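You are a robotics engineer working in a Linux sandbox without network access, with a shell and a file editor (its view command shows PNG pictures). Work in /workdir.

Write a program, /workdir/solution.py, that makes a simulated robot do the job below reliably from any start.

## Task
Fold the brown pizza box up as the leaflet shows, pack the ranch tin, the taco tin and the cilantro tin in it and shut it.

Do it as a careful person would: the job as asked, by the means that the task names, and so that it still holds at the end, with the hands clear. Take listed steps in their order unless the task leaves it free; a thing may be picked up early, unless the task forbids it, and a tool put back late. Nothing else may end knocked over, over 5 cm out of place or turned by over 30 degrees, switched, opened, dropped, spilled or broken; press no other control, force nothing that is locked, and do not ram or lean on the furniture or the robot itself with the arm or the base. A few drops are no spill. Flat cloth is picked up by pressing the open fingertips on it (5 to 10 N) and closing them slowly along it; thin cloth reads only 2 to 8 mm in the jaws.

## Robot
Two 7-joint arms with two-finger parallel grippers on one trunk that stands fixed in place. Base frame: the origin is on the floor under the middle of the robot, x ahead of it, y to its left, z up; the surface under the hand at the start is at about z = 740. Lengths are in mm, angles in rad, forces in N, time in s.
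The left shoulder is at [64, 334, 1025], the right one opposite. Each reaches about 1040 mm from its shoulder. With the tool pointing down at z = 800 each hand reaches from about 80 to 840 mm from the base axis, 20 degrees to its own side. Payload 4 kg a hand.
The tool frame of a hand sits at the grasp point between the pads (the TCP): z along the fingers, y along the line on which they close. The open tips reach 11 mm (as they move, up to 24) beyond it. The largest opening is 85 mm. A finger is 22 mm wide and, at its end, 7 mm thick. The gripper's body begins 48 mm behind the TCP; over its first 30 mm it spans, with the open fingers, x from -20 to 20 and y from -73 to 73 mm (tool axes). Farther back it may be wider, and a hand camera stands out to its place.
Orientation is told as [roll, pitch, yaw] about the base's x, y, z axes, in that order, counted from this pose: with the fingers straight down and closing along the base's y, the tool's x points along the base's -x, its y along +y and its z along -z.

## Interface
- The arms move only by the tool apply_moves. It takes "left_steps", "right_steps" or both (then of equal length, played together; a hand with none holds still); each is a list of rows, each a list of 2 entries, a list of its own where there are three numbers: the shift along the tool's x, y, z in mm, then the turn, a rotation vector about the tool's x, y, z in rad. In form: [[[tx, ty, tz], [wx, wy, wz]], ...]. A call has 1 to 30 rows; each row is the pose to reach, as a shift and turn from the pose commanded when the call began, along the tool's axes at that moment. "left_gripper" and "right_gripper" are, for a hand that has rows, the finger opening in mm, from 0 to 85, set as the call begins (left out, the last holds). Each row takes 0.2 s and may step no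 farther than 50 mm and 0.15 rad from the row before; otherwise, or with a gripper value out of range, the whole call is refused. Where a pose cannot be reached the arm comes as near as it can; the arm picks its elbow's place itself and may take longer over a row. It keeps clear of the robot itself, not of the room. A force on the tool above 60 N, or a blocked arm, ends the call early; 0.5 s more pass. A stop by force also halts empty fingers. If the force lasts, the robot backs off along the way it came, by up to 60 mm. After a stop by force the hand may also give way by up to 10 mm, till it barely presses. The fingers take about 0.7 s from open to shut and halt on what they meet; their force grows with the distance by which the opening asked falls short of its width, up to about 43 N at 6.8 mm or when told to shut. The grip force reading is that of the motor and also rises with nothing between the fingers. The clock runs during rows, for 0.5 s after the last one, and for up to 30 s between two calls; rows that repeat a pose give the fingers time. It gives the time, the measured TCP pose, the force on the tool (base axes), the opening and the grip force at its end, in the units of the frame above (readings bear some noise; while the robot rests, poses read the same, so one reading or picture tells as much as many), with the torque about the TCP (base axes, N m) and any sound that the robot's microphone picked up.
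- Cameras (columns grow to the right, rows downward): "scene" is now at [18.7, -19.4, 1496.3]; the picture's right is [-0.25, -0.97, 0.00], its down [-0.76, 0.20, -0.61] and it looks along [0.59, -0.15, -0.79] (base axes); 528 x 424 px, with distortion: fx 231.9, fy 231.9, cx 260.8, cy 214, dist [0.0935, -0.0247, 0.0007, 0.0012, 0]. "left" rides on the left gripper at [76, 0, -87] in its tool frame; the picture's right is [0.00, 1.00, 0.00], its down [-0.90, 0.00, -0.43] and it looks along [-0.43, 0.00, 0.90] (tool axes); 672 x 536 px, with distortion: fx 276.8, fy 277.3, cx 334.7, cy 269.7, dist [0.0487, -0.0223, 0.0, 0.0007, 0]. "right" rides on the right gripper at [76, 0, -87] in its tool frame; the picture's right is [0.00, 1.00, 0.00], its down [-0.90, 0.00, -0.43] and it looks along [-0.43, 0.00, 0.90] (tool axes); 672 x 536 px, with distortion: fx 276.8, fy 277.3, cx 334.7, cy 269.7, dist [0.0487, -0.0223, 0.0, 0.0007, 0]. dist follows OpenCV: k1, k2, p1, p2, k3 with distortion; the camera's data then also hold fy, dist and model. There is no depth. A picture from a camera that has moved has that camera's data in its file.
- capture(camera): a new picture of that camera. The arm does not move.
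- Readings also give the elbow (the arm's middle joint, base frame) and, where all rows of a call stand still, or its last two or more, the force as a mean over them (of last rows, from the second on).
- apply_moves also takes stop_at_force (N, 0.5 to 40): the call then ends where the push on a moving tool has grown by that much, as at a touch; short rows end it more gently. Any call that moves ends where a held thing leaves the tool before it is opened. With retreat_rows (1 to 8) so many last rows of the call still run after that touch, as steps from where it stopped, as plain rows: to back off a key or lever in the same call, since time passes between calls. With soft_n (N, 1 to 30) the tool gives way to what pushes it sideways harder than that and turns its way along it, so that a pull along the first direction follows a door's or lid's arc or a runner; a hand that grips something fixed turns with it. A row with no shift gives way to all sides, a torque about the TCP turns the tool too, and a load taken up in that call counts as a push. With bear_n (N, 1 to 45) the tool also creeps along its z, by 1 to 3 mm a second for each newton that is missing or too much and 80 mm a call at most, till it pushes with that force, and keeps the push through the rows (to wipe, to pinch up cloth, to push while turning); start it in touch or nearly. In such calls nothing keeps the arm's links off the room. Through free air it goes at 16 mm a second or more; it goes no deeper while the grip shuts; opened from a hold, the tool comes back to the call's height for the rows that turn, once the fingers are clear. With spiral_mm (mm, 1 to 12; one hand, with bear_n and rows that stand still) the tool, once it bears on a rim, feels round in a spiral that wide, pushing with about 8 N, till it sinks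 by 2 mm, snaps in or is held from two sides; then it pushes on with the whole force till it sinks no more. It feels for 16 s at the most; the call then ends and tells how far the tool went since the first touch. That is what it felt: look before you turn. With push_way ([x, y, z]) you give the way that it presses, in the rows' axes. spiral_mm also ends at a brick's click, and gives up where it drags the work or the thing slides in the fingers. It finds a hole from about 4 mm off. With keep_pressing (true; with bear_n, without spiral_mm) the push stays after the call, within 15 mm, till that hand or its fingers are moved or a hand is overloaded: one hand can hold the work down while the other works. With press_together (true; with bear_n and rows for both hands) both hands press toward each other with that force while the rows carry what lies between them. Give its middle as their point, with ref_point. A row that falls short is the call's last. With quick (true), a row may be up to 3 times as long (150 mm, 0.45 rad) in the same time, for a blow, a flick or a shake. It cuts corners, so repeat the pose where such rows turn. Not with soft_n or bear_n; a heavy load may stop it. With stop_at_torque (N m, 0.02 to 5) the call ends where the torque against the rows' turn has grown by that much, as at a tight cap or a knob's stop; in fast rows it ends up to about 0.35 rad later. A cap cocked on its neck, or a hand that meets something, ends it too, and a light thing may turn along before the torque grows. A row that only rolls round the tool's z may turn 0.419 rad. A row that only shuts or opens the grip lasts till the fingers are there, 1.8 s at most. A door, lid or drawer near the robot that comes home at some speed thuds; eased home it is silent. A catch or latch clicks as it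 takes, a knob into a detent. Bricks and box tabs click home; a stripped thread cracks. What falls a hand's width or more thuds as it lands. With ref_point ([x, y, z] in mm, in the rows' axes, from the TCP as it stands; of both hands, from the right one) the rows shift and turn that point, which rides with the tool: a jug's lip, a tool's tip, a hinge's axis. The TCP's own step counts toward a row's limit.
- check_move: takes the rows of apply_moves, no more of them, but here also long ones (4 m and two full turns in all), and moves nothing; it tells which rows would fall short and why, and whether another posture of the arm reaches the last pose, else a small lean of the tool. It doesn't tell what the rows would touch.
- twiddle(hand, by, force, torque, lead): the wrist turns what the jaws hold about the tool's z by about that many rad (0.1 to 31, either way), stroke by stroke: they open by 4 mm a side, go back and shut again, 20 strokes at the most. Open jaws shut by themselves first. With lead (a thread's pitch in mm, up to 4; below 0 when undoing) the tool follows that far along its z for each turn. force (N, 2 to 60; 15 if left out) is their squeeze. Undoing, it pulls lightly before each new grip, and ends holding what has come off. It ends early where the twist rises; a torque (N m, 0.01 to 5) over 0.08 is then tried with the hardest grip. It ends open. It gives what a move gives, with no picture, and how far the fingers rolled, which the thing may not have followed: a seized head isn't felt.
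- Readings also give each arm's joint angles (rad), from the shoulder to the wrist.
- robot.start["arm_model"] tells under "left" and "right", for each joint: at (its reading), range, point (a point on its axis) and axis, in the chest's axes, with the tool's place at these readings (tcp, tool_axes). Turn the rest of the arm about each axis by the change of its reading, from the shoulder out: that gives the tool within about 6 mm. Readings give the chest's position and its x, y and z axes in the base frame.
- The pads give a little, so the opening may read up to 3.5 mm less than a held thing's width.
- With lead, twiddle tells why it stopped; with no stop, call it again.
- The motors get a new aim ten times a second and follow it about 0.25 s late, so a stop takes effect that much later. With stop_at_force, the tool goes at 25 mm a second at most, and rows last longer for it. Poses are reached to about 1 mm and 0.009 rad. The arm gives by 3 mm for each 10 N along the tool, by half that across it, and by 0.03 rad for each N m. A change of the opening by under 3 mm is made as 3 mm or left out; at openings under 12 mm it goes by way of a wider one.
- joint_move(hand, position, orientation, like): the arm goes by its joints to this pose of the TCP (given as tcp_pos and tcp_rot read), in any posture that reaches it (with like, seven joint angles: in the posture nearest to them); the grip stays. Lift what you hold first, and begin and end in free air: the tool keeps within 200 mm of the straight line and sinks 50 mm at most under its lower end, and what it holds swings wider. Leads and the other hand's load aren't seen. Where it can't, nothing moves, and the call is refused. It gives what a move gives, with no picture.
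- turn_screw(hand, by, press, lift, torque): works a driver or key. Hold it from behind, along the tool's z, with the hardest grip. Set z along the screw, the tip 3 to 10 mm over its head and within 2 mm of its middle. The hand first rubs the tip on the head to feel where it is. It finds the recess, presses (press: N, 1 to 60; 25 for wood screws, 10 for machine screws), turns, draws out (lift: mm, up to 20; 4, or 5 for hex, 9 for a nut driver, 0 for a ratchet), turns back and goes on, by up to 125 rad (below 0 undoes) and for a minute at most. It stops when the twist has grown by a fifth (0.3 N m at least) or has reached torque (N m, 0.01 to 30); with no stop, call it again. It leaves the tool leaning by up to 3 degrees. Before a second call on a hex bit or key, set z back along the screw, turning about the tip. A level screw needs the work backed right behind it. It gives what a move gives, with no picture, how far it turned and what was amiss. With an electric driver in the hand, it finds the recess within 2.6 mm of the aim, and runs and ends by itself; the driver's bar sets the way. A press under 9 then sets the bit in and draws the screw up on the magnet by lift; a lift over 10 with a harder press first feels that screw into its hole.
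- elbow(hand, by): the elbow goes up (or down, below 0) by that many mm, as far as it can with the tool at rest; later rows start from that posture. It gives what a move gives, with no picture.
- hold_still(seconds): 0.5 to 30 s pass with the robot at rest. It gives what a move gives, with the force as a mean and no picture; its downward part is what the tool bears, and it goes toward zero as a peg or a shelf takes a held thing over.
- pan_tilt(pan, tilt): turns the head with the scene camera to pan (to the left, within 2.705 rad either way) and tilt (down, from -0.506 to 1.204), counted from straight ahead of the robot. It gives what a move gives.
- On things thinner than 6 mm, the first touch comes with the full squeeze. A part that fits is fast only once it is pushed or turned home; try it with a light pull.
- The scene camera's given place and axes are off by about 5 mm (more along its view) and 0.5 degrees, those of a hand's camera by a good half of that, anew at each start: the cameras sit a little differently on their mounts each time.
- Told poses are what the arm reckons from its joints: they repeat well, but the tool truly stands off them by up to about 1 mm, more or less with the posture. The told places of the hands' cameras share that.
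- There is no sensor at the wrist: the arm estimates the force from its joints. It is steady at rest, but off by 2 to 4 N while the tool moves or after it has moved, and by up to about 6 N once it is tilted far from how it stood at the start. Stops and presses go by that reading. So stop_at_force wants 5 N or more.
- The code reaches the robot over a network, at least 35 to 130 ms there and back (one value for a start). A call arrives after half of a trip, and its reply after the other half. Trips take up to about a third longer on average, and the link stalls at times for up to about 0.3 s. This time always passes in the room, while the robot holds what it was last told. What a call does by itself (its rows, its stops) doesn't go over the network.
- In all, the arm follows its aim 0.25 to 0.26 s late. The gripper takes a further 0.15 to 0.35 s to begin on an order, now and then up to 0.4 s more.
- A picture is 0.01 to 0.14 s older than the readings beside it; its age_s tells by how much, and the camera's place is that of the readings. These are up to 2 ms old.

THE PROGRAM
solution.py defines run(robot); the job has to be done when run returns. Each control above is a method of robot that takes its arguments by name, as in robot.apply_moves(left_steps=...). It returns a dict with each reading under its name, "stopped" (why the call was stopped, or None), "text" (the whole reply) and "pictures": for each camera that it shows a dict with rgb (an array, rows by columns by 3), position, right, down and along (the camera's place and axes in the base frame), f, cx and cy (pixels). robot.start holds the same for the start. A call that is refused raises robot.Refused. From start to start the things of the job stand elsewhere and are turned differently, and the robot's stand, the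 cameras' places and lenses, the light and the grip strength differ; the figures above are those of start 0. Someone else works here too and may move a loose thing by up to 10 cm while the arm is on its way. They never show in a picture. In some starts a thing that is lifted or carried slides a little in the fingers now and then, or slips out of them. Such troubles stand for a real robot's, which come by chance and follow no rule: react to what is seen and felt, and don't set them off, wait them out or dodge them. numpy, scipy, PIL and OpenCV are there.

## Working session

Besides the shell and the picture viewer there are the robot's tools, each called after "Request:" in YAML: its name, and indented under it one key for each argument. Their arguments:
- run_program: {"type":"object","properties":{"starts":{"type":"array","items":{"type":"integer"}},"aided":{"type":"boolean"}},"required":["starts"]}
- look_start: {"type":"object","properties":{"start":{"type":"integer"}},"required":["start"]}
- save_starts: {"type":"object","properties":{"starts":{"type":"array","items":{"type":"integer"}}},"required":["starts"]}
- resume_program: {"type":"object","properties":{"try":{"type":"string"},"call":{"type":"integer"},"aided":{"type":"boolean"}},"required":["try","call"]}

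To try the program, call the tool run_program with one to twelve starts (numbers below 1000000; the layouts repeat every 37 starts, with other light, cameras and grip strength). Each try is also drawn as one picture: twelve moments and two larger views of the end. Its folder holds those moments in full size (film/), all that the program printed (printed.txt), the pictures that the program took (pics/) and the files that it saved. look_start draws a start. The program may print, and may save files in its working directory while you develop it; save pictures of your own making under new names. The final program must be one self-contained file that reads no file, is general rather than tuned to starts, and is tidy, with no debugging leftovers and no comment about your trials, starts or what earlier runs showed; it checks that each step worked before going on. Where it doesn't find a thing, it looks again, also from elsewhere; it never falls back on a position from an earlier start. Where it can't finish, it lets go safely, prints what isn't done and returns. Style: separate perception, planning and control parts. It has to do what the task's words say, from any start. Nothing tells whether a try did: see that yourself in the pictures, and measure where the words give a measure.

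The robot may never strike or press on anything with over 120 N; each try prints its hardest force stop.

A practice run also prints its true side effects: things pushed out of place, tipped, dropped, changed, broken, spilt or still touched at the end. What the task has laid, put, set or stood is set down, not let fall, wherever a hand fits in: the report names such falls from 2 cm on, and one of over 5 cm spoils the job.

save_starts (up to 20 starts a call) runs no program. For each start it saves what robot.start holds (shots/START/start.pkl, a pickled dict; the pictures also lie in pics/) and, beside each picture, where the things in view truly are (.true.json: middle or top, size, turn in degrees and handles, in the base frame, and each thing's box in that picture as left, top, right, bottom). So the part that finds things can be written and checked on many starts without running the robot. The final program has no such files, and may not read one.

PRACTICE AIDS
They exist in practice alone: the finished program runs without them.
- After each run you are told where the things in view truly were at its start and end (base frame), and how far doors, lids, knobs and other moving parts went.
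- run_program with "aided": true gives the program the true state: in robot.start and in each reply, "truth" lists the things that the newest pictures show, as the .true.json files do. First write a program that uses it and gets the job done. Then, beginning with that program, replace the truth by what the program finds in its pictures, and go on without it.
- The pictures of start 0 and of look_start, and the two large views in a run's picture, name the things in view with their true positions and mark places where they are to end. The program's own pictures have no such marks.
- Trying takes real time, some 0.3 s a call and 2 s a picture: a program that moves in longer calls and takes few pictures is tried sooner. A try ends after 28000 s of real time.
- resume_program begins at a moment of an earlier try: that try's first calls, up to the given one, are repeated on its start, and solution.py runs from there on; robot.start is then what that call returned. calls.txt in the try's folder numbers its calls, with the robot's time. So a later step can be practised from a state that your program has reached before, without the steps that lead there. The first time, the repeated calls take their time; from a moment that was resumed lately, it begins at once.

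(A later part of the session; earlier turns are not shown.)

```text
truly, at the end (base frame, mm): brown pizza box middle [495.0, -78.0, 741.0], turned -1.0 degrees; brown pizza box wall top middle [493.0, -161.0, 791.0], turned to 89.4 degrees (shut 90.0, open 0.0); brown pizza box front wall middle [493.0, -165.0, 766.0], turned to 89.4 degrees (shut 90.0, open 0.0); brown pizza box inner wall middle [493.0, -158.0, 766.0], turned to 89.7 degrees (shut 90.0, open 0.0); brown pizza box lid flap middle [493.0, -153.0, 767.0], turned to 86.7 degrees (shut 90.0, open 0.0); brown pizza box lid middle [495.0, -71.0, 789.0], turned to 93.2 degrees (shut 90.0, open 0.0); brown pizza box left lid wing middle [409.0, -72.0, 770.0], turned to 95.0 degrees (shut 90.0, open 0.0); brown pizza box right lid wing middle [580.0, -76.0, 770.0], turned to 96.3 degrees (shut 90.0, open 0.0); brown pizza box left side middle [403.0, -76.0, 766.0], turned to 89.5 degrees (shut 90.0, open 0.0); brown pizza box right side middle [586.0, -80.0, 766.0], turned to 91.3 degrees (shut 90.0, open 0.0); brown pizza box back wall middle [497.0, 10.0, 766.0], turned to 88.1 degrees (shut 90.0, open 0.0); brown pizza box left back ear middle [432.0, 5.0, 766.0], turned to 94.4 degrees (shut 90.0, open 0.0); brown pizza box right back ear middle [560.0, 1.0, 765.0], turned to 96.0 degrees (shut 90.0, open 0.0); seasoning board middle [575.0, -373.0, 744.0], turned -99.0 degrees
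truly, parts that move: brown pizza box inner wall turns from 90 (shut) to 0 (open) degrees: -0 at the start, -1.5 to 108.7 on the way, 89.7 at the end; brown pizza box left front ear turns from 90 (shut) to 0 (open) degrees: -0 at the start, -58.5 to 169.9 on the way, 89.6 at the end; brown pizza box wall top turns from 90 (shut) to 0 (open) degrees: -0 at the start, -0 to 97.8 on the way, 89.4 at the end; brown pizza box left side turns from 90 (shut) to 0 (open) degrees: 0 at the start, -0.8 to 154.8 on the way, 89.5 at the end; brown pizza box back wall turns from 90 (shut) to 0 (open) degrees: -0 at the start, -0.4 to 90.7 on the way, 88.1 at the end; brown pizza box left back ear turns from 90 (shut) to 0 (open) degrees: 0 at the start, -58.5 to 170.7 on the way, 94.4 at the end; brown pizza box front wall turns from 90 (shut) to 0 (open) degrees: -0 at the start, -0 to 90.7 on the way, 89.4 at the end; brown pizza box right side turns from 90 (shut) to 0 (open) degrees: 0 at the start, 0 to 158.1 on the way, 91.3 at the end
The box is folded, packed and shut.

start 2019: the program ran to its end; ended at 601 s after 305 calls; force stops 0; side effects: none; picture: runs/096_start2019/film.png
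truly, at the start (base frame, mm): brown pizza box middle [568.0, 33.0, 741.0], turned 34.0 degrees; ranch tin middle [770.0, -345.0, 758.0], turned 62.0 degrees; brown pizza box inside top [567.0, 35.0, 743.0], turned 34.0 degrees; taco tin middle [681.0, -326.0, 758.0], turned 69.0 degrees; cilantro tin middle [604.0, -276.0, 758.0], turned 76.0 degrees; brown pizza box left back ear middle [410.0, 60.0, 741.0], turned to 0.0 degrees (shut 90.0, open 0.0); brown pizza box back wall middle [506.0, 126.0, 741.0], turned to -0.0 degrees (shut 90.0, open 0.0); seasoning board middle [684.0, -318.0, 744.0], turned 67.0 degrees; brown pizza box left side middle [472.0, -32.0, 741.0], turned to 0.0 degrees (shut 90.0, open 0.0); brown pizza box left lid wing middle [357.0, 157.0, 741.0], turned to 0.0 degrees (shut 90.0, open 0.0); brown pizza box lid middle [447.0, 214.0, 741.0], turned to -0.0 degrees (shut 90.0, open 0.0); brown pizza box right back ear middle [603.0, 190.0, 741.0], turned to 0.0 degrees (shut 90.0, open 0.0); brown pizza box left front ear middle [534.0, -125.0, 741.0], turned to -0.0 degrees (shut 90.0, open 0.0); brown pizza box right side middle [664.0, 98.0, 741.0], turned to -0.0 degrees (shut 90.0, open 0.0); brown pizza box front wall middle [630.0, -59.0, 741.0], turned to -0.0 degrees (shut 90.0, open 0.0); brown pizza box right lid wing middle [533.0, 275.0, 741.0], turned to 0.0 degrees (shut 90.0, open 0.0)
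truly, at the end (base frame, mm): brown pizza box middle [493.0, -62.0, 741.0], turned -1.0 degrees; brown pizza box wall top middle [491.0, -145.0, 791.0], turned to 89.4 degrees (shut 90.0, open 0.0); brown pizza box front wall middle [491.0, -148.0, 766.0], turned to 89.4 degrees (shut 90.0, open 0.0); brown pizza box inner wall middle [492.0, -141.0, 766.0], turned to 89.8 degrees (shut 90.0, open 0.0); brown pizza box lid flap middle [492.0, -137.0, 766.0], turned to 86.1 degrees (shut 90.0, open 0.0); brown pizza box lid middle [493.0, -55.0, 788.0], turned to 93.7 degrees (shut 90.0, open 0.0); brown pizza box right lid wing middle [578.0, -59.0, 769.0], turned to 96.5 degrees (shut 90.0, open 0.0); brown pizza box left lid wing middle [409.0, -56.0, 769.0], turned to 96.3 degrees (shut 90.0, open 0.0); brown pizza box right side middle [584.0, -64.0, 766.0], turned to 91.3 degrees (shut 90.0, open 0.0); brown pizza box left side middle [402.0, -59.0, 766.0], turned to 90.4 degrees (shut 90.0, open 0.0); brown pizza box back wall middle [495.0, 26.0, 766.0], turned to 88.0 degrees (shut 90.0, open 0.0); brown pizza box left back ear middle [431.0, 21.0, 766.0], turned to 94.2 degrees (shut 90.0, open 0.0); brown pizza box right back ear middle [559.0, 18.0, 765.0], turned to 94.9 degrees (shut 90.0, open 0.0); seasoning board middle [684.0, -318.0, 744.0], turned 67.0 degrees
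truly, parts that move: brown pizza box left back ear turns from 90 (shut) to 0 (open) degrees: 0 at the start, -60.7 to 171.8 on the way, 94.2 at the end; brown pizza box back wall turns from 90 (shut) to 0 (open) degrees: -0 at the start, -0.2 to 90.7 on the way, 88 at the end; brown pizza box left side turns from 90 (shut) to 0 (open) degrees: 0 at the start, 0 to 155.5 on the way, 90.4 at the end; brown pizza box left lid wing turns from 90 (shut) to 0 (open) degrees: 0 at the start, -0.7 to 165.9 on the way, 96.3 at the end; brown pizza box lid turns from 90 (shut) to 0 (open) degrees: -0 at the start, -1.4 to 93.7 on the way, 93.7 at the end; brown pizza box right back ear turns from 90 (shut) to 0 (open) degrees: 0 at the start, -68.8 to 172 on the way, 94.9 at the end; brown pizza box left front ear turns from 90 (shut) to 0 (open) degrees: -0 at the start, -60.8 to 170.8 on the way, 89.6 at the end; brown pizza box right side turns from 90 (shut) to 0 (open) degrees: -0 at the start, -0 to 158 on the way, 91.3 at the end
The box is folded, packed and shut.

start 2020: the program ran to its end; ended at 604 s after 293 calls; force stops 0; side effects: none; picture: runs/096_start2020/film.png
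truly, at the start (base frame, mm): brown pizza box middle [635.0, 3.0, 741.0], turned 7.0 degrees; ranch tin middle [856.0, -358.0, 758.0], turned 67.0 degrees; brown pizza box inside top [635.0, 5.0, 743.0], turned 7.0 degrees; taco tin middle [765.0, -345.0, 758.0], turned 74.0 degrees; cilantro tin middle [685.0, -302.0, 758.0], turned 81.0 degrees; brown pizza box left back ear middle [507.0, 99.0, 741.0], turned to 0.0 degrees (shut 90.0, open 0.0); brown pizza box left lid wing middle [503.0, 209.0, 741.0], turned to 0.0 degrees (shut 90.0, open 0.0); brown pizza box left side middle [520.0, -11.0, 741.0], turned to 0.0 degrees (shut 90.0, open 0.0); brown pizza box back wall middle [622.0, 113.0, 741.0], turned to -0.0 degrees (shut 90.0, open 0.0); brown pizza box lid middle [609.0, 219.0, 741.0], turned to 0.0 degrees (shut 90.0, open 0.0); brown pizza box left front ear middle [534.0, -123.0, 741.0], turned to -0.0 degrees (shut 90.0, open 0.0); brown pizza box lid flap middle [597.0, 319.0, 741.0], turned to 0.0 degrees (shut 90.0, open 0.0); seasoning board middle [768.0, -338.0, 744.0], turned 72.0 degrees; brown pizza box inner wall middle [655.0, -162.0, 741.0], turned to 0.0 degrees (shut 90.0, open 0.0); brown pizza box front wall middle [649.0, -108.0, 741.0], turned to -0.0 degrees (shut 90.0, open 0.0); brown pizza box right back ear middle [737.0, 127.0, 741.0], turned to 0.0 degrees (shut 90.0, open 0.0)
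truly, at the end (base frame, mm): brown pizza box middle [531.0, -78.0, 741.0], turned 0.0 degrees; brown pizza box wall top middle [532.0, -162.0, 790.0], turned to 90.7 degrees (shut 90.0, open 0.0); brown pizza box front wall middle [532.0, -165.0, 766.0], turned to 89.4 degrees (shut 90.0, open 0.0); brown pizza box inner wall middle [532.0, -158.0, 766.0], turned to 88.5 degrees (shut 90.0, open 0.0); brown pizza box lid flap middle [532.0, -154.0, 765.0], turned to 86.0 degrees (shut 90.0, open 0.0); brown pizza box lid middle [531.0, -72.0, 788.0], turned to 93.9 degrees (shut 90.0, open 0.0); brown pizza box right lid wing middle [616.0, -74.0, 769.0], turned to 96.9 degrees (shut 90.0, open 0.0); brown pizza box left lid wing middle [447.0, -74.0, 769.0], turned to 96.8 degrees (shut 90.0, open 0.0); brown pizza box right side middle [622.0, -78.0, 766.0], turned to 91.4 degrees (shut 90.0, open 0.0); brown pizza box left side middle [440.0, -79.0, 766.0], turned to 90.8 degrees (shut 90.0, open 0.0); brown pizza box back wall middle [531.0, 9.0, 766.0], turned to 88.1 degrees (shut 90.0, open 0.0); brown pizza box right back ear middle [595.0, 2.0, 765.0], turned to 95.8 degrees (shut 90.0, open 0.0); brown pizza box left back ear middle [467.0, 2.0, 766.0], turned to 95.2 degrees (shut 90.0, open 0.0); seasoning board middle [768.0, -338.0, 744.0], turned 72.0 degrees
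truly, parts that move: brown pizza box left back ear turns from 90 (shut) to 0 (open) degrees: 0 at the start, -64 to 171.1 on the way, 95.2 at the end; brown pizza box left lid wing turns from 90 (shut) to 0 (open) degrees: 0 at the start, 0 to 166.5 on the way, 96.8 at the end; brown pizza box left side turns from 90 (shut) to 0 (open) degrees: 0 at the start, -0.1 to 156.5 on the way, 90.8 at the end; brown pizza box back wall turns from 90 (shut) to 0 (open) degrees: -0 at the start, -0.5 to 90.7 on the way, 88.1 at the end; brown pizza box lid turns from 90 (shut) to 0 (open) degrees: 0 at the start, -1 to 93.9 on the way, 93.9 at the end; brown pizza box left front ear turns from 90 (shut) to 0 (open) degrees: -0 at the start, -64 to 171.5 on the way, 89.6 at the end; brown pizza box lid flap turns from 90 (shut) to 0 (open) degrees: 0 at the start, 0 to 114.1 on the way, 86 at the end; brown pizza box inner wall turns from 90 (shut) to 0 (open) degrees: 0 at the start, -0.9 to 109.6 on the way, 88.5 at the end
The box is folded, packed and shut.

start 2021: the program ran to its end; ended at 590 s after 306 calls; force stops 0; side effects: none; picture: runs/096_start2021/film.png
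truly, at the start (base frame, mm): brown pizza box middle [462.0, 31.0, 741.0], turned -13.0 degrees; ranch tin middle [684.0, -309.0, 758.0], turned 81.0 degrees; brown pizza box inside top [462.0, 33.0, 743.0], turned -13.0 degrees; taco tin middle [593.0, -318.0, 758.0], turned 88.0 degrees; cilantro tin middle [504.0, -295.0, 758.0], turned 95.0 degrees; seasoning board middle [593.0, -310.0, 744.0], turned 86.0 degrees; brown pizza box back wall middle [486.0, 140.0, 741.0], turned to -0.0 degrees (shut 90.0, open 0.0); brown pizza box left side middle [348.0, 57.0, 741.0], turned to 0.0 degrees (shut 90.0, open 0.0); brown pizza box left back ear middle [373.0, 165.0, 741.0], turned to 0.0 degrees (shut 90.0, open 0.0); brown pizza box right side middle [575.0, 6.0, 741.0], turned to 0.0 degrees (shut 90.0, open 0.0); brown pizza box right back ear middle [599.0, 114.0, 741.0], turned to 0.0 degrees (shut 90.0, open 0.0); brown pizza box front wall middle [437.0, -77.0, 741.0], turned to -0.0 degrees (shut 90.0, open 0.0); brown pizza box lid middle [510.0, 243.0, 741.0], turned to 0.0 degrees (shut 90.0, open 0.0); brown pizza box wall top middle [431.0, -104.0, 741.0], turned to -0.0 degrees (shut 90.0, open 0.0); brown pizza box left front ear middle [324.0, -53.0, 741.0], turned to -0.0 degrees (shut 90.0, open 0.0); brown pizza box left lid wing middle [407.0, 270.0, 741.0], turned to 0.0 degrees (shut 90.0, open 0.0)
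truly, at the end (base frame, mm): brown pizza box middle [499.0, -78.0, 741.0], turned -1.0 degrees; brown pizza box wall top middle [497.0, -162.0, 791.0], turned to 89.0 degrees (shut 90.0, open 0.0); brown pizza box front wall middle [497.0, -165.0, 766.0], turned to 89.4 degrees (shut 90.0, open 0.0); brown pizza box inner wall middle [497.0, -158.0, 767.0], turned to 90.1 degrees (shut 90.0, open 0.0); brown pizza box lid flap middle [498.0, -154.0, 764.0], turned to 85.8 degrees (shut 90.0, open 0.0); brown pizza box lid middle [500.0, -72.0, 788.0], turned to 94.0 degrees (shut 90.0, open 0.0); brown pizza box left lid wing middle [415.0, -72.0, 769.0], turned to 96.6 degrees (shut 90.0, open 0.0); brown pizza box right lid wing middle [584.0, -76.0, 769.0], turned to 96.8 degrees (shut 90.0, open 0.0); brown pizza box back wall middle [502.0, 9.0, 766.0], turned to 88.0 degrees (shut 90.0, open 0.0); brown pizza box right side middle [590.0, -81.0, 766.0], turned to 91.3 degrees (shut 90.0, open 0.0); brown pizza box left side middle [408.0, -76.0, 766.0], turned to 89.7 degrees (shut 90.0, open 0.0); seasoning board middle [593.0, -310.0, 744.0], turned 86.0 degrees; brown pizza box left back ear middle [437.0, 5.0, 766.0], turned to 93.8 degrees (shut 90.0, open 0.0); brown pizza box right back ear middle [565.0, 1.0, 765.0], turned to 95.0 degrees (shut 90.0, open 0.0); pizza box leaflet middle [848.0, 41.0, 873.0], turned -93.0 degrees
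truly, parts that move: brown pizza box back wall turns from 90 (shut) to 0 (open) degrees: -0 at the start, -0.2 to 90.7 on the way, 88 at the end; brown pizza box left side turns from 90 (shut) to 0 (open) degrees: 0 at the start, 0 to 154.5 on the way, 89.7 at the end; brown pizza box left back ear turns from 90 (shut) to 0 (open) degrees: 0 at the start, -58.2 to 172 on the way, 93.8 at the end; brown pizza box right side turns from 90 (shut) to 0 (open) degrees: 0 at the start, 0 to 157.6 on the way, 91.3 at the end; brown pizza box right back ear turns from 90 (shut) to 0 (open) degrees: 0 at the start, -68.4 to 172 on the way, 95 at the end; brown pizza box front wall turns from 90 (shut) to 0 (open) degrees: -0 at the start, -0 to 90.7 on the way, 89.4 at the end; brown pizza box lid turns from 90 (shut) to 0 (open) degrees: 0 at the start, -1.3 to 94 on the way, 94 at the end; brown pizza box wall top turns from 90 (shut) to 0 (open) degrees: -0 at the start, -0 to 98.5 on the way, 89 at the end
The box is folded, packed and shut.

start 2022: the program ran to its end; ended at 562 s after 294 calls; force stops 0; side effects: none; picture: runs/096_start2022/film.png
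truly, at the start (base frame, mm): brown pizza box middle [517.0, 32.0, 741.0], turned -2.0 degrees; ranch tin middle [513.0, -328.0, 758.0], turned -118.0 degrees; brown pizza box inside top [517.0, 33.0, 743.0], turned -2.0 degrees; taco tin middle [602.0, -349.0, 758.0], turned -111.0 degrees; cilantro tin middle [678.0, -400.0, 758.0], turned -104.0 degrees; brown pizza box left side middle [401.0, 36.0, 741.0], turned to 0.0 degrees (shut 90.0, open 0.0); seasoning board middle [599.0, -357.0, 744.0], turned -113.0 degrees; brown pizza box left back ear middle [405.0, 147.0, 741.0], turned to 0.0 degrees (shut 90.0, open 0.0); brown pizza box left front ear middle [397.0, -76.0, 741.0], turned to -0.0 degrees (shut 90.0, open 0.0); brown pizza box back wall middle [521.0, 143.0, 741.0], turned to -0.0 degrees (shut 90.0, open 0.0); brown pizza box front wall middle [513.0, -80.0, 741.0], turned to -0.0 degrees (shut 90.0, open 0.0); brown pizza box inner wall middle [511.0, -135.0, 741.0], turned to 0.0 degrees (shut 90.0, open 0.0); brown pizza box wall top middle [512.0, -107.0, 741.0], turned to -0.0 degrees (shut 90.0, open 0.0); brown pizza box left lid wing middle [419.0, 256.0, 741.0], turned to 0.0 degrees (shut 90.0, open 0.0); brown pizza box lid middle [525.0, 249.0, 741.0], turned to 0.0 degrees (shut 90.0, open 0.0); brown pizza box right side middle [633.0, 27.0, 741.0], turned to 0.0 degrees (shut 90.0, open 0.0)
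truly, at the end (base frame, mm): brown pizza box middle [498.0, -79.0, 741.0], turned 0.0 degrees; brown pizza box wall top middle [498.0, -163.0, 791.0], turned to 89.8 degrees (shut 90.0, open 0.0); brown pizza box front wall middle [498.0, -166.0, 766.0], turned to 89.4 degrees (shut 90.0, open 0.0); brown pizza box inner wall middle [498.0, -159.0, 766.0], turned to 89.3 degrees (shut 90.0, open 0.0); brown pizza box lid flap middle [498.0, -155.0, 764.0], turned to 86.1 degrees (shut 90.0, open 0.0); brown pizza box lid middle [498.0, -73.0, 787.0], turned to 93.8 degrees (shut 90.0, open 0.0); brown pizza box right lid wing middle [582.0, -76.0, 768.0], turned to 98.7 degrees (shut 90.0, open 0.0); brown pizza box left lid wing middle [413.0, -75.0, 768.0], turned to 95.8 degrees (shut 90.0, open 0.0); brown pizza box left side middle [407.0, -79.0, 766.0], turned to 89.8 degrees (shut 90.0, open 0.0); brown pizza box right side middle [589.0, -79.0, 766.0], turned to 90.4 degrees (shut 90.0, open 0.0); brown pizza box back wall middle [498.0, 8.0, 766.0], turned to 88.5 degrees (shut 90.0, open 0.0); brown pizza box left back ear middle [434.0, 2.0, 766.0], turned to 95.1 degrees (shut 90.0, open 0.0); brown pizza box right back ear middle [562.0, 1.0, 766.0], turned to 96.1 degrees (shut 90.0, open 0.0); seasoning board middle [599.0, -357.0, 744.0], turned -113.0 degrees; pizza box leaflet middle [830.0, 46.0, 873.0], turned -93.0 degrees
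truly, parts that move: brown pizza box left side turns from 90 (shut) to 0 (open) degrees: 0 at the start, 0 to 154.9 on the way, 89.8 at the end; brown pizza box left back ear turns from 90 (shut) to 0 (open) degrees: 0 at the start, -59.1 to 172 on the way, 95.1 at the end; brown pizza box left front ear turns from 90 (shut) to 0 (open) degrees: -0 at the start, -59.2 to 171.4 on the way, 89.6 at the end; brown pizza box back wall turns from 90 (shut) to 0 (open) degrees: -0 at the start, -0.1 to 90.7 on the way, 88.5 at the end; brown pizza box front wall turns from 90 (shut) to 0 (open) degrees: -0 at the start, -0 to 90.7 on the way, 89.4 at the end; brown pizza box inner wall turns from 90 (shut) to 0 (open) degrees: 0 at the start, -1.1 to 109.5 on the way, 89.3 at the end; brown pizza box wall top turns from 90 (shut) to 0 (open) degrees: -0 at the start, -0 to 98.3 on the way, 89.8 at the end; brown pizza box left lid wing turns from 90 (shut) to 0 (open) degrees: 0 at the start, 0 to 165.1 on the way, 95.8 at the end
The box is folded, packed and shut.

start 2023: the program ran to its end; ended at 582 s after 300 calls; force stops 0; side effects: none; picture: runs/096_start2023/film.png
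truly, at the start (base frame, mm): brown pizza box middle [502.0, -14.0, 741.0], turned 19.0 degrees; ranch tin middle [724.0, -273.0, 758.0], turned 98.0 degrees; brown pizza box inside top [502.0, -13.0, 743.0], turned 19.0 degrees; taco tin middle [639.0, -308.0, 758.0], turned 105.0 degrees; cilantro tin middle [548.0, -313.0, 758.0], turned 112.0 degrees; brown pizza box left back ear middle [357.0, 54.0, 741.0], turned to 0.0 degrees (shut 90.0, open 0.0); brown pizza box left side middle [392.0, -51.0, 741.0], turned to 0.0 degrees (shut 90.0, open 0.0); brown pizza box back wall middle [467.0, 91.0, 741.0], turned to -0.0 degrees (shut 90.0, open 0.0); seasoning board middle [638.0, -300.0, 744.0], turned 103.0 degrees; brown pizza box left lid wing middle [332.0, 161.0, 741.0], turned to 0.0 degrees (shut 90.0, open 0.0); brown pizza box left front ear middle [428.0, -158.0, 741.0], turned to -0.0 degrees (shut 90.0, open 0.0); brown pizza box lid middle [433.0, 192.0, 741.0], turned to -0.0 degrees (shut 90.0, open 0.0); brown pizza box inner wall middle [555.0, -172.0, 741.0], turned to -0.0 degrees (shut 90.0, open 0.0); brown pizza box front wall middle [538.0, -120.0, 741.0], turned to -0.0 degrees (shut 90.0, open 0.0); brown pizza box wall top middle [547.0, -146.0, 741.0], turned to -0.0 degrees (shut 90.0, open 0.0); brown pizza box right back ear middle [577.0, 128.0, 741.0], turned to 0.0 degrees (shut 90.0, open 0.0)
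truly, at the end (base frame, mm): brown pizza box middle [499.0, -59.0, 741.0], turned -2.0 degrees; brown pizza box wall top middle [496.0, -143.0, 791.0], turned to 89.1 degrees (shut 90.0, open 0.0); brown pizza box front wall middle [496.0, -146.0, 766.0], turned to 89.4 degrees (shut 90.0, open 0.0); brown pizza box inner wall middle [496.0, -139.0, 766.0], turned to 90.0 degrees (shut 90.0, open 0.0); brown pizza box lid flap middle [497.0, -135.0, 764.0], turned to 85.9 degrees (shut 90.0, open 0.0); brown pizza box lid middle [499.0, -53.0, 788.0], turned to 93.9 degrees (shut 90.0, open 0.0); brown pizza box left lid wing middle [414.0, -53.0, 769.0], turned to 95.9 degrees (shut 90.0, open 0.0); brown pizza box right lid wing middle [584.0, -58.0, 769.0], turned to 95.7 degrees (shut 90.0, open 0.0); brown pizza box left side middle [407.0, -56.0, 766.0], turned to 89.8 degrees (shut 90.0, open 0.0); brown pizza box back wall middle [501.0, 28.0, 766.0], turned to 88.2 degrees (shut 90.0, open 0.0); brown pizza box right side middle [590.0, -62.0, 766.0], turned to 91.3 degrees (shut 90.0, open 0.0); brown pizza box right back ear middle [565.0, 19.0, 765.0], turned to 96.2 degrees (shut 90.0, open 0.0); brown pizza box left back ear middle [437.0, 24.0, 766.0], turned to 94.8 degrees (shut 90.0, open 0.0); seasoning board middle [638.0, -300.0, 744.0], turned 103.0 degrees; pizza box leaflet middle [876.0, 42.0, 873.0], turned -96.0 degrees
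truly, parts that move: brown pizza box left back ear turns from 90 (shut) to 0 (open) degrees: 0 at the start, -58.7 to 172 on the way, 94.8 at the end; brown pizza box left side turns from 90 (shut) to 0 (open) degrees: 0 at the start, 0 to 154.9 on the way, 89.8 at the end; brown pizza box back wall turns from 90 (shut) to 0 (open) degrees: -0 at the start, -0.2 to 90.7 on the way, 88.2 at the end; brown pizza box left lid wing turns from 90 (shut) to 0 (open) degrees: 0 at the start, 0 to 165.4 on the way, 95.9 at the end; brown pizza box left front ear turns from 90 (shut) to 0 (open) degrees: -0 at the start, -58.8 to 171.7 on the way, 89.6 at the end; brown pizza box lid turns from 90 (shut) to 0 (open) degrees: -0 at the start, -1.1 to 93.9 on the way, 93.9 at the end; brown pizza box inner wall turns from 90 (shut) to 0 (open) degrees: -0 at the start, -1.1 to 109 on the way, 90 at the end; brown pizza box front wall turns from 90 (shut) to 0 (open) degrees: -0 at the start, -0 to 90.7 on the way, 89.4 at the end
The box is folded, packed and shut.

start 2024: the program ran to its end; ended at 586 s after 303 calls; force stops 0; side effects: none; picture: runs/096_start2024/film.png
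truly, at the start (base frame, mm): brown pizza box middle [567.0, -23.0, 741.0], turned -8.0 degrees; ranch tin middle [581.0, -392.0, 758.0], turned 66.0 degrees; brown pizza box inside top [567.0, -21.0, 743.0], turned -8.0 degrees; taco tin middle [491.0, -379.0, 758.0], turned 73.0 degrees; cilantro tin middle [411.0, -335.0, 758.0], turned 80.0 degrees; brown pizza box back wall middle [582.0, 87.0, 741.0], turned to -0.0 degrees (shut 90.0, open 0.0); brown pizza box left back ear middle [467.0, 103.0, 741.0], turned to 0.0 degrees (shut 90.0, open 0.0); brown pizza box left side middle [452.0, -7.0, 741.0], turned to 0.0 degrees (shut 90.0, open 0.0); brown pizza box lid middle [597.0, 192.0, 741.0], turned to 0.0 degrees (shut 90.0, open 0.0); brown pizza box left lid wing middle [492.0, 210.0, 741.0], turned to 0.0 degrees (shut 90.0, open 0.0); seasoning board middle [494.0, -371.0, 744.0], turned 71.0 degrees; brown pizza box right back ear middle [697.0, 71.0, 741.0], turned to 0.0 degrees (shut 90.0, open 0.0); brown pizza box right side middle [682.0, -39.0, 741.0], turned to 0.0 degrees (shut 90.0, open 0.0); brown pizza box right lid wing middle [702.0, 181.0, 741.0], turned to 0.0 degrees (shut 90.0, open 0.0); brown pizza box front wall middle [552.0, -133.0, 741.0], turned to -0.0 degrees (shut 90.0, open 0.0); brown pizza box left front ear middle [437.0, -118.0, 741.0], turned to -0.0 degrees (shut 90.0, open 0.0)
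truly, at the end (base frame, mm): brown pizza box middle [500.0, -76.0, 741.0], turned -2.0 degrees; brown pizza box wall top middle [497.0, -159.0, 791.0], turned to 89.3 degrees (shut 90.0, open 0.0); brown pizza box front wall middle [497.0, -163.0, 766.0], turned to 89.4 degrees (shut 90.0, open 0.0); brown pizza box inner wall middle [497.0, -155.0, 766.0], turned to 89.9 degrees (shut 90.0, open 0.0); brown pizza box lid flap middle [498.0, -151.0, 764.0], turned to 85.8 degrees (shut 90.0, open 0.0); brown pizza box lid middle [500.0, -69.0, 787.0], turned to 94.1 degrees (shut 90.0, open 0.0); brown pizza box left lid wing middle [415.0, -69.0, 768.0], turned to 96.2 degrees (shut 90.0, open 0.0); brown pizza box left side middle [408.0, -73.0, 766.0], turned to 89.9 degrees (shut 90.0, open 0.0); brown pizza box right lid wing middle [585.0, -74.0, 768.0], turned to 94.3 degrees (shut 90.0, open 0.0); brown pizza box right side middle [591.0, -78.0, 766.0], turned to 91.2 degrees (shut 90.0, open 0.0); brown pizza box back wall middle [502.0, 12.0, 766.0], turned to 88.2 degrees (shut 90.0, open 0.0); brown pizza box left back ear middle [438.0, 7.0, 766.0], turned to 95.0 degrees (shut 90.0, open 0.0); brown pizza box right back ear middle [565.0, 3.0, 765.0], turned to 96.2 degrees (shut 90.0, open 0.0); seasoning board middle [494.0, -371.0, 744.0], turned 71.0 degrees; pizza box leaflet middle [847.0, 31.0, 873.0], turned -98.0 degrees
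truly, parts that move: brown pizza box back wall turns from 90 (shut) to 0 (open) degrees: -0 at the start, -0.2 to 90.7 on the way, 88.2 at the end; brown pizza box left back ear turns from 90 (shut) to 0 (open) degrees: 0 at the start, -59.3 to 172 on the way, 95 at the end; brown pizza box left side turns from 90 (shut) to 0 (open) degrees: 0 at the start, 0 to 154.9 on the way, 89.9 at the end; brown pizza box lid turns from 90 (shut) to 0 (open) degrees: 0 at the start, -1.3 to 94.1 on the way, 94.1 at the end; brown pizza box left lid wing turns from 90 (shut) to 0 (open) degrees: 0 at the start, 0 to 166 on the way, 96.2 at the end; brown pizza box right back ear turns from 90 (shut) to 0 (open) degrees: 0 at the start, -68 to 172 on the way, 96.2 at the end; brown pizza box right side turns from 90 (shut) to 0 (open) degrees: 0 at the start, 0 to 157.6 on the way, 91.2 at the end; brown pizza box right lid wing turns from 90 (shut) to 0 (open) degrees: 0 at the start, 0 to 163 on the way, 94.3 at the end
The box is folded, packed and shut.
```

```bash
cd /workdir; cat > dev/sheet.py <<'E'
import sys,glob,cv2,numpy as np
tiles=[]
for r in sorted(glob.glob(f'runs/{sys.argv[1]}_*')):
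    p=sorted(glob.glob(r+'/pics/*.png'))[-2:]
    ims=[cv2.resize(cv2.imread(f)[40:460,110:560],(240,224),interpolation=cv2.INTER_AREA) for f in p]
    t=np.clip(np.hstack(ims)*1.3,0,255).astype(np.uint8); cv2.putText(t,r.split('start')[1],(4,16),0,0.6,(255,255,255),2); tiles.append(t)
while len(tiles)%3: tiles.append(0*tiles[0])
cv2.imwrite('dev/o.png',np.vstack([np.hstack(tiles[i:i+3]) for i in range(0,len(tiles),3)]))
E
python3 dev/sheet.py 096
```

```text
(no output)
```

View /workdir/dev/o.png

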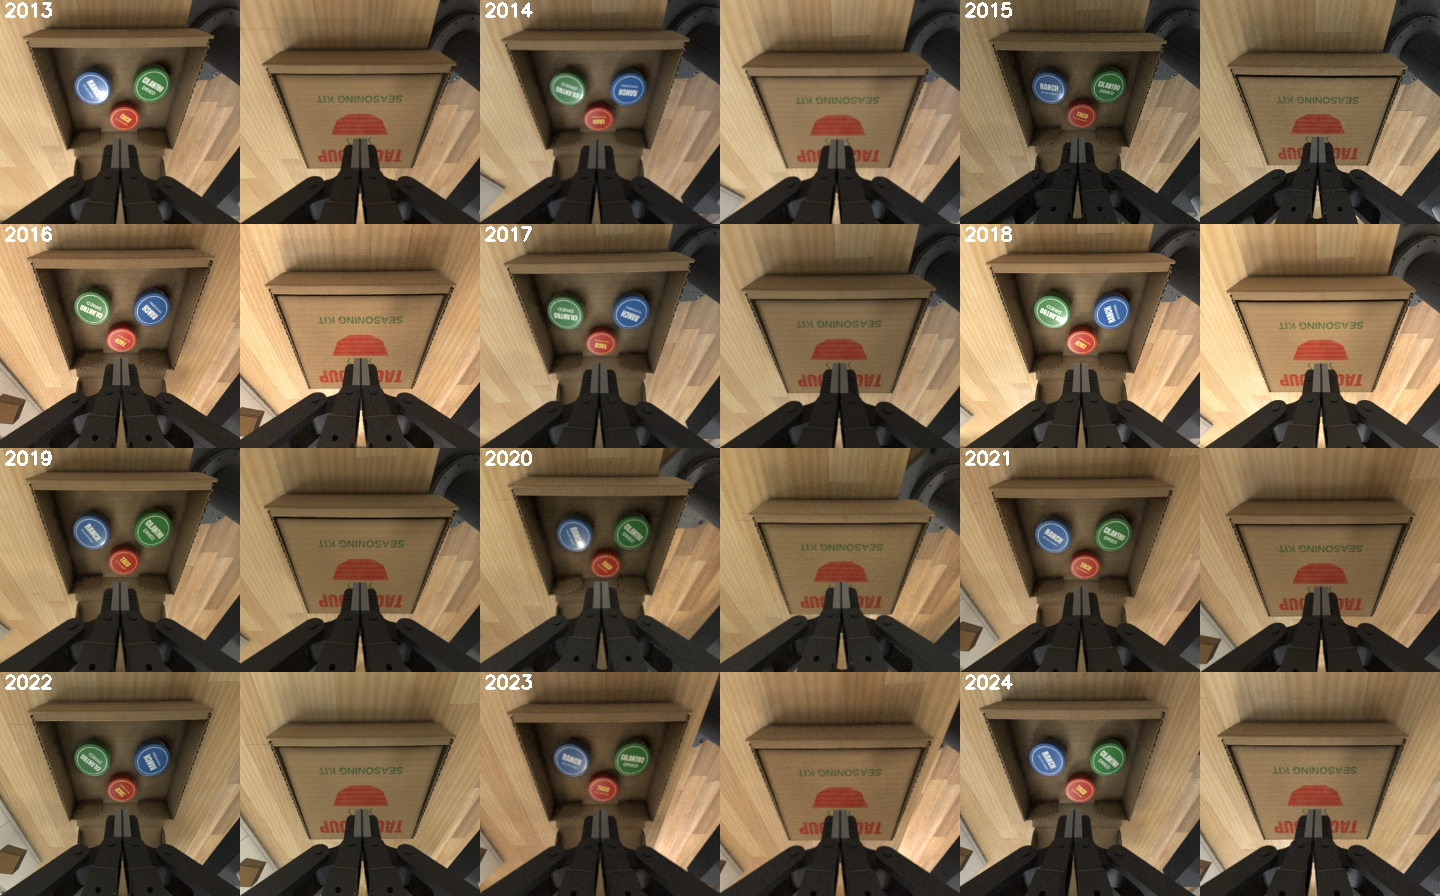

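Request:
run_program:
  starts: [2025,2026,2027,2028,2029,2030,2031,2032,2033,2034,2035,2036]

```text
start 2025: the program ran to its end; ended at 581 s after 297 calls; force stops 0; side effects: none; picture: runs/097_start2025/film.png
truly, at the start (base frame, mm): brown pizza box middle [569.0, -6.0, 741.0], turned 3.0 degrees; ranch tin middle [605.0, -331.0, 758.0], turned -112.0 degrees; brown pizza box inside top [569.0, -4.0, 743.0], turned 3.0 degrees; taco tin middle [696.0, -342.0, 758.0], turned -105.0 degrees; cilantro tin middle [778.0, -383.0, 758.0], turned -98.0 degrees; brown pizza box left back ear middle [448.0, 99.0, 741.0], turned to 0.0 degrees (shut 90.0, open 0.0); brown pizza box left side middle [453.0, -11.0, 741.0], turned to 0.0 degrees (shut 90.0, open 0.0); brown pizza box left front ear middle [458.0, -123.0, 741.0], turned to -0.0 degrees (shut 90.0, open 0.0); brown pizza box left lid wing middle [452.0, 210.0, 741.0], turned to 0.0 degrees (shut 90.0, open 0.0); brown pizza box back wall middle [564.0, 106.0, 741.0], turned to -0.0 degrees (shut 90.0, open 0.0); seasoning board middle [694.0, -349.0, 744.0], turned -107.0 degrees; brown pizza box lid middle [559.0, 211.0, 741.0], turned to 0.0 degrees (shut 90.0, open 0.0); brown pizza box inner wall middle [577.0, -172.0, 741.0], turned to 0.0 degrees (shut 90.0, open 0.0); brown pizza box front wall middle [574.0, -117.0, 741.0], turned to -0.0 degrees (shut 90.0, open 0.0); brown pizza box wall top middle [576.0, -145.0, 741.0], turned to -0.0 degrees (shut 90.0, open 0.0); brown pizza box right back ear middle [679.0, 111.0, 741.0], turned to 0.0 degrees (shut 90.0, open 0.0)
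truly, at the end (base frame, mm): brown pizza box middle [492.0, -79.0, 741.0], turned 0.0 degrees; brown pizza box wall top middle [491.0, -162.0, 791.0], turned to 89.5 degrees (shut 90.0, open 0.0); brown pizza box front wall middle [491.0, -165.0, 766.0], turned to 89.4 degrees (shut 90.0, open 0.0); brown pizza box inner wall middle [491.0, -158.0, 766.0], turned to 89.6 degrees (shut 90.0, open 0.0); brown pizza box lid flap middle [491.0, -154.0, 765.0], turned to 85.9 degrees (shut 90.0, open 0.0); brown pizza box lid middle [492.0, -72.0, 788.0], turned to 93.9 degrees (shut 90.0, open 0.0); brown pizza box left lid wing middle [407.0, -74.0, 769.0], turned to 96.3 degrees (shut 90.0, open 0.0); brown pizza box right lid wing middle [577.0, -75.0, 769.0], turned to 95.5 degrees (shut 90.0, open 0.0); brown pizza box left side middle [400.0, -78.0, 766.0], turned to 89.6 degrees (shut 90.0, open 0.0); brown pizza box right side middle [583.0, -79.0, 766.0], turned to 91.2 degrees (shut 90.0, open 0.0); brown pizza box back wall middle [492.0, 9.0, 766.0], turned to 88.1 degrees (shut 90.0, open 0.0); brown pizza box left back ear middle [428.0, 4.0, 766.0], turned to 92.9 degrees (shut 90.0, open 0.0); brown pizza box right back ear middle [556.0, 2.0, 765.0], turned to 95.1 degrees (shut 90.0, open 0.0); seasoning board middle [694.0, -349.0, 744.0], turned -107.0 degrees
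truly, parts that move: brown pizza box left back ear turns from 90 (shut) to 0 (open) degrees: 0 at the start, -56.7 to 171.7 on the way, 92.9 at the end; brown pizza box left side turns from 90 (shut) to 0 (open) degrees: 0 at the start, 0 to 154.3 on the way, 89.6 at the end; brown pizza box left front ear turns from 90 (shut) to 0 (open) degrees: -0 at the start, -56.8 to 169.6 on the way, 89.6 at the end; brown pizza box left lid wing turns from 90 (shut) to 0 (open) degrees: 0 at the start, -0.3 to 165.9 on the way, 96.3 at the end; brown pizza box back wall turns from 90 (shut) to 0 (open) degrees: -0 at the start, -0.1 to 90.7 on the way, 88.1 at the end; brown pizza box lid turns from 90 (shut) to 0 (open) degrees: 0 at the start, -1.4 to 93.9 on the way, 93.9 at the end; brown pizza box inner wall turns from 90 (shut) to 0 (open) degrees: 0 at the start, -1 to 109.7 on the way, 89.6 at the end; brown pizza box front wall turns from 90 (shut) to 0 (open) degrees: -0 at the start, -0 to 90.7 on the way, 89.4 at the end
The box is folded, packed and shut.

start 2026: the program ran to its end; ended at 598 s after 303 calls; force stops 0; side effects: none; picture: runs/097_start2026/film.png
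truly, at the start (base frame, mm): brown pizza box middle [553.0, -45.0, 741.0], turned -4.0 degrees; ranch tin middle [706.0, -326.0, 758.0], turned 107.0 degrees; brown pizza box inside top [553.0, -43.0, 743.0], turned -4.0 degrees; taco tin middle [629.0, -375.0, 758.0], turned 114.0 degrees; cilantro tin middle [540.0, -394.0, 758.0], turned 121.0 degrees; seasoning board middle [626.0, -367.0, 744.0], turned 112.0 degrees; brown pizza box inner wall middle [542.0, -211.0, 741.0], turned to 0.0 degrees (shut 90.0, open 0.0); brown pizza box back wall middle [560.0, 66.0, 741.0], turned to -0.0 degrees (shut 90.0, open 0.0); brown pizza box wall top middle [544.0, -184.0, 741.0], turned to -0.0 degrees (shut 90.0, open 0.0); brown pizza box left back ear middle [444.0, 73.0, 741.0], turned to 0.0 degrees (shut 90.0, open 0.0); brown pizza box lid middle [567.0, 172.0, 741.0], turned to 0.0 degrees (shut 90.0, open 0.0); brown pizza box left front ear middle [430.0, -149.0, 741.0], turned to -0.0 degrees (shut 90.0, open 0.0); brown pizza box front wall middle [546.0, -156.0, 741.0], turned to -0.0 degrees (shut 90.0, open 0.0); brown pizza box right back ear middle [676.0, 58.0, 741.0], turned to 0.0 degrees (shut 90.0, open 0.0); brown pizza box left lid wing middle [461.0, 182.0, 741.0], turned to 0.0 degrees (shut 90.0, open 0.0); brown pizza box left side middle [437.0, -37.0, 741.0], turned to 0.0 degrees (shut 90.0, open 0.0)
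truly, at the end (base frame, mm): brown pizza box middle [496.0, -75.0, 741.0], turned 0.0 degrees; brown pizza box wall top middle [496.0, -159.0, 791.0], turned to 89.2 degrees (shut 90.0, open 0.0); brown pizza box front wall middle [496.0, -162.0, 766.0], turned to 89.4 degrees (shut 90.0, open 0.0); brown pizza box inner wall middle [496.0, -155.0, 766.0], turned to 90.0 degrees (shut 90.0, open 0.0); brown pizza box lid flap middle [496.0, -151.0, 764.0], turned to 85.4 degrees (shut 90.0, open 0.0); brown pizza box lid middle [496.0, -69.0, 787.0], turned to 94.4 degrees (shut 90.0, open 0.0); brown pizza box right lid wing middle [581.0, -71.0, 768.0], turned to 95.6 degrees (shut 90.0, open 0.0); brown pizza box left lid wing middle [410.0, -71.0, 768.0], turned to 92.0 degrees (shut 90.0, open 0.0); brown pizza box right side middle [587.0, -76.0, 766.0], turned to 91.3 degrees (shut 90.0, open 0.0); brown pizza box left side middle [405.0, -75.0, 766.0], turned to 90.0 degrees (shut 90.0, open 0.0); brown pizza box back wall middle [496.0, 12.0, 766.0], turned to 87.9 degrees (shut 90.0, open 0.0); brown pizza box right back ear middle [560.0, 6.0, 765.0], turned to 93.7 degrees (shut 90.0, open 0.0); brown pizza box left back ear middle [432.0, 7.0, 766.0], turned to 92.7 degrees (shut 90.0, open 0.0); seasoning board middle [626.0, -367.0, 744.0], turned 112.0 degrees; pizza box leaflet middle [875.0, 90.0, 873.0], turned -98.0 degrees
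truly, parts that move: brown pizza box inner wall turns from 90 (shut) to 0 (open) degrees: 0 at the start, -1.3 to 109.1 on the way, 90 at the end; brown pizza box back wall turns from 90 (shut) to 0 (open) degrees: -0 at the start, -0.2 to 90.8 on the way, 87.9 at the end; brown pizza box wall top turns from 90 (shut) to 0 (open) degrees: -0 at the start, -0 to 98.5 on the way, 89.2 at the end; brown pizza box left back ear turns from 90 (shut) to 0 (open) degrees: 0 at the start, -59.7 to 172 on the way, 92.7 at the end; brown pizza box lid turns from 90 (shut) to 0 (open) degrees: 0 at the start, -1.3 to 94.4 on the way, 94.4 at the end; brown pizza box left front ear turns from 90 (shut) to 0 (open) degrees: -0 at the start, -59.8 to 172 on the way, 89.6 at the end; brown pizza box front wall turns from 90 (shut) to 0 (open) degrees: -0 at the start, -0 to 90.7 on the way, 89.4 at the end; brown pizza box right back ear turns from 90 (shut) to 0 (open) degrees: 0 at the start, -68.3 to 172 on the way, 93.7 at the end
The box is folded, packed and shut.

start 2027: the program ran to its end; ended at 591 s after 302 calls; force stops 0; side effects: none; picture: runs/097_start2027/film.png
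truly, at the start (base frame, mm): brown pizza box middle [653.0, -34.0, 741.0], turned -8.0 degrees; ranch tin middle [540.0, -366.0, 758.0], turned -88.0 degrees; brown pizza box inside top [654.0, -33.0, 743.0], turned -8.0 degrees; taco tin middle [628.0, -339.0, 758.0], turned -81.0 degrees; cilantro tin middle [719.0, -344.0, 758.0], turned -74.0 degrees; brown pizza box left side middle [538.0, -19.0, 741.0], turned to 0.0 degrees (shut 90.0, open 0.0); brown pizza box left back ear middle [553.0, 91.0, 741.0], turned to 0.0 degrees (shut 90.0, open 0.0); brown pizza box left front ear middle [523.0, -130.0, 741.0], turned to -0.0 degrees (shut 90.0, open 0.0); brown pizza box left lid wing middle [578.0, 199.0, 741.0], turned to 0.0 degrees (shut 90.0, open 0.0); brown pizza box back wall middle [668.0, 76.0, 741.0], turned to -0.0 degrees (shut 90.0, open 0.0); seasoning board middle [629.0, -347.0, 744.0], turned -83.0 degrees; brown pizza box front wall middle [638.0, -144.0, 741.0], turned to -0.0 degrees (shut 90.0, open 0.0); brown pizza box lid middle [683.0, 181.0, 741.0], turned to 0.0 degrees (shut 90.0, open 0.0); brown pizza box wall top middle [635.0, -172.0, 741.0], turned to -0.0 degrees (shut 90.0, open 0.0); brown pizza box inner wall middle [631.0, -199.0, 741.0], turned to 0.0 degrees (shut 90.0, open 0.0); brown pizza box right side middle [769.0, -50.0, 741.0], turned to 0.0 degrees (shut 90.0, open 0.0)
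truly, at the end (base frame, mm): brown pizza box middle [494.0, -76.0, 741.0], turned 0.0 degrees; brown pizza box wall top middle [494.0, -159.0, 791.0], turned to 88.9 degrees (shut 90.0, open 0.0); brown pizza box front wall middle [494.0, -163.0, 766.0], turned to 89.4 degrees (shut 90.0, open 0.0); brown pizza box inner wall middle [494.0, -156.0, 767.0], turned to 90.2 degrees (shut 90.0, open 0.0); brown pizza box lid flap middle [494.0, -151.0, 765.0], turned to 85.9 degrees (shut 90.0, open 0.0); brown pizza box lid middle [494.0, -69.0, 788.0], turned to 93.9 degrees (shut 90.0, open 0.0); brown pizza box right lid wing middle [579.0, -72.0, 769.0], turned to 95.7 degrees (shut 90.0, open 0.0); brown pizza box left lid wing middle [409.0, -71.0, 769.0], turned to 96.9 degrees (shut 90.0, open 0.0); brown pizza box right side middle [585.0, -76.0, 766.0], turned to 91.3 degrees (shut 90.0, open 0.0); brown pizza box back wall middle [495.0, 12.0, 766.0], turned to 88.1 degrees (shut 90.0, open 0.0); brown pizza box left side middle [402.0, -75.0, 766.0], turned to 89.7 degrees (shut 90.0, open 0.0); brown pizza box left back ear middle [430.0, 6.0, 766.0], turned to 94.4 degrees (shut 90.0, open 0.0); brown pizza box right back ear middle [558.0, 4.0, 765.0], turned to 95.7 degrees (shut 90.0, open 0.0); seasoning board middle [629.0, -347.0, 744.0], turned -83.0 degrees
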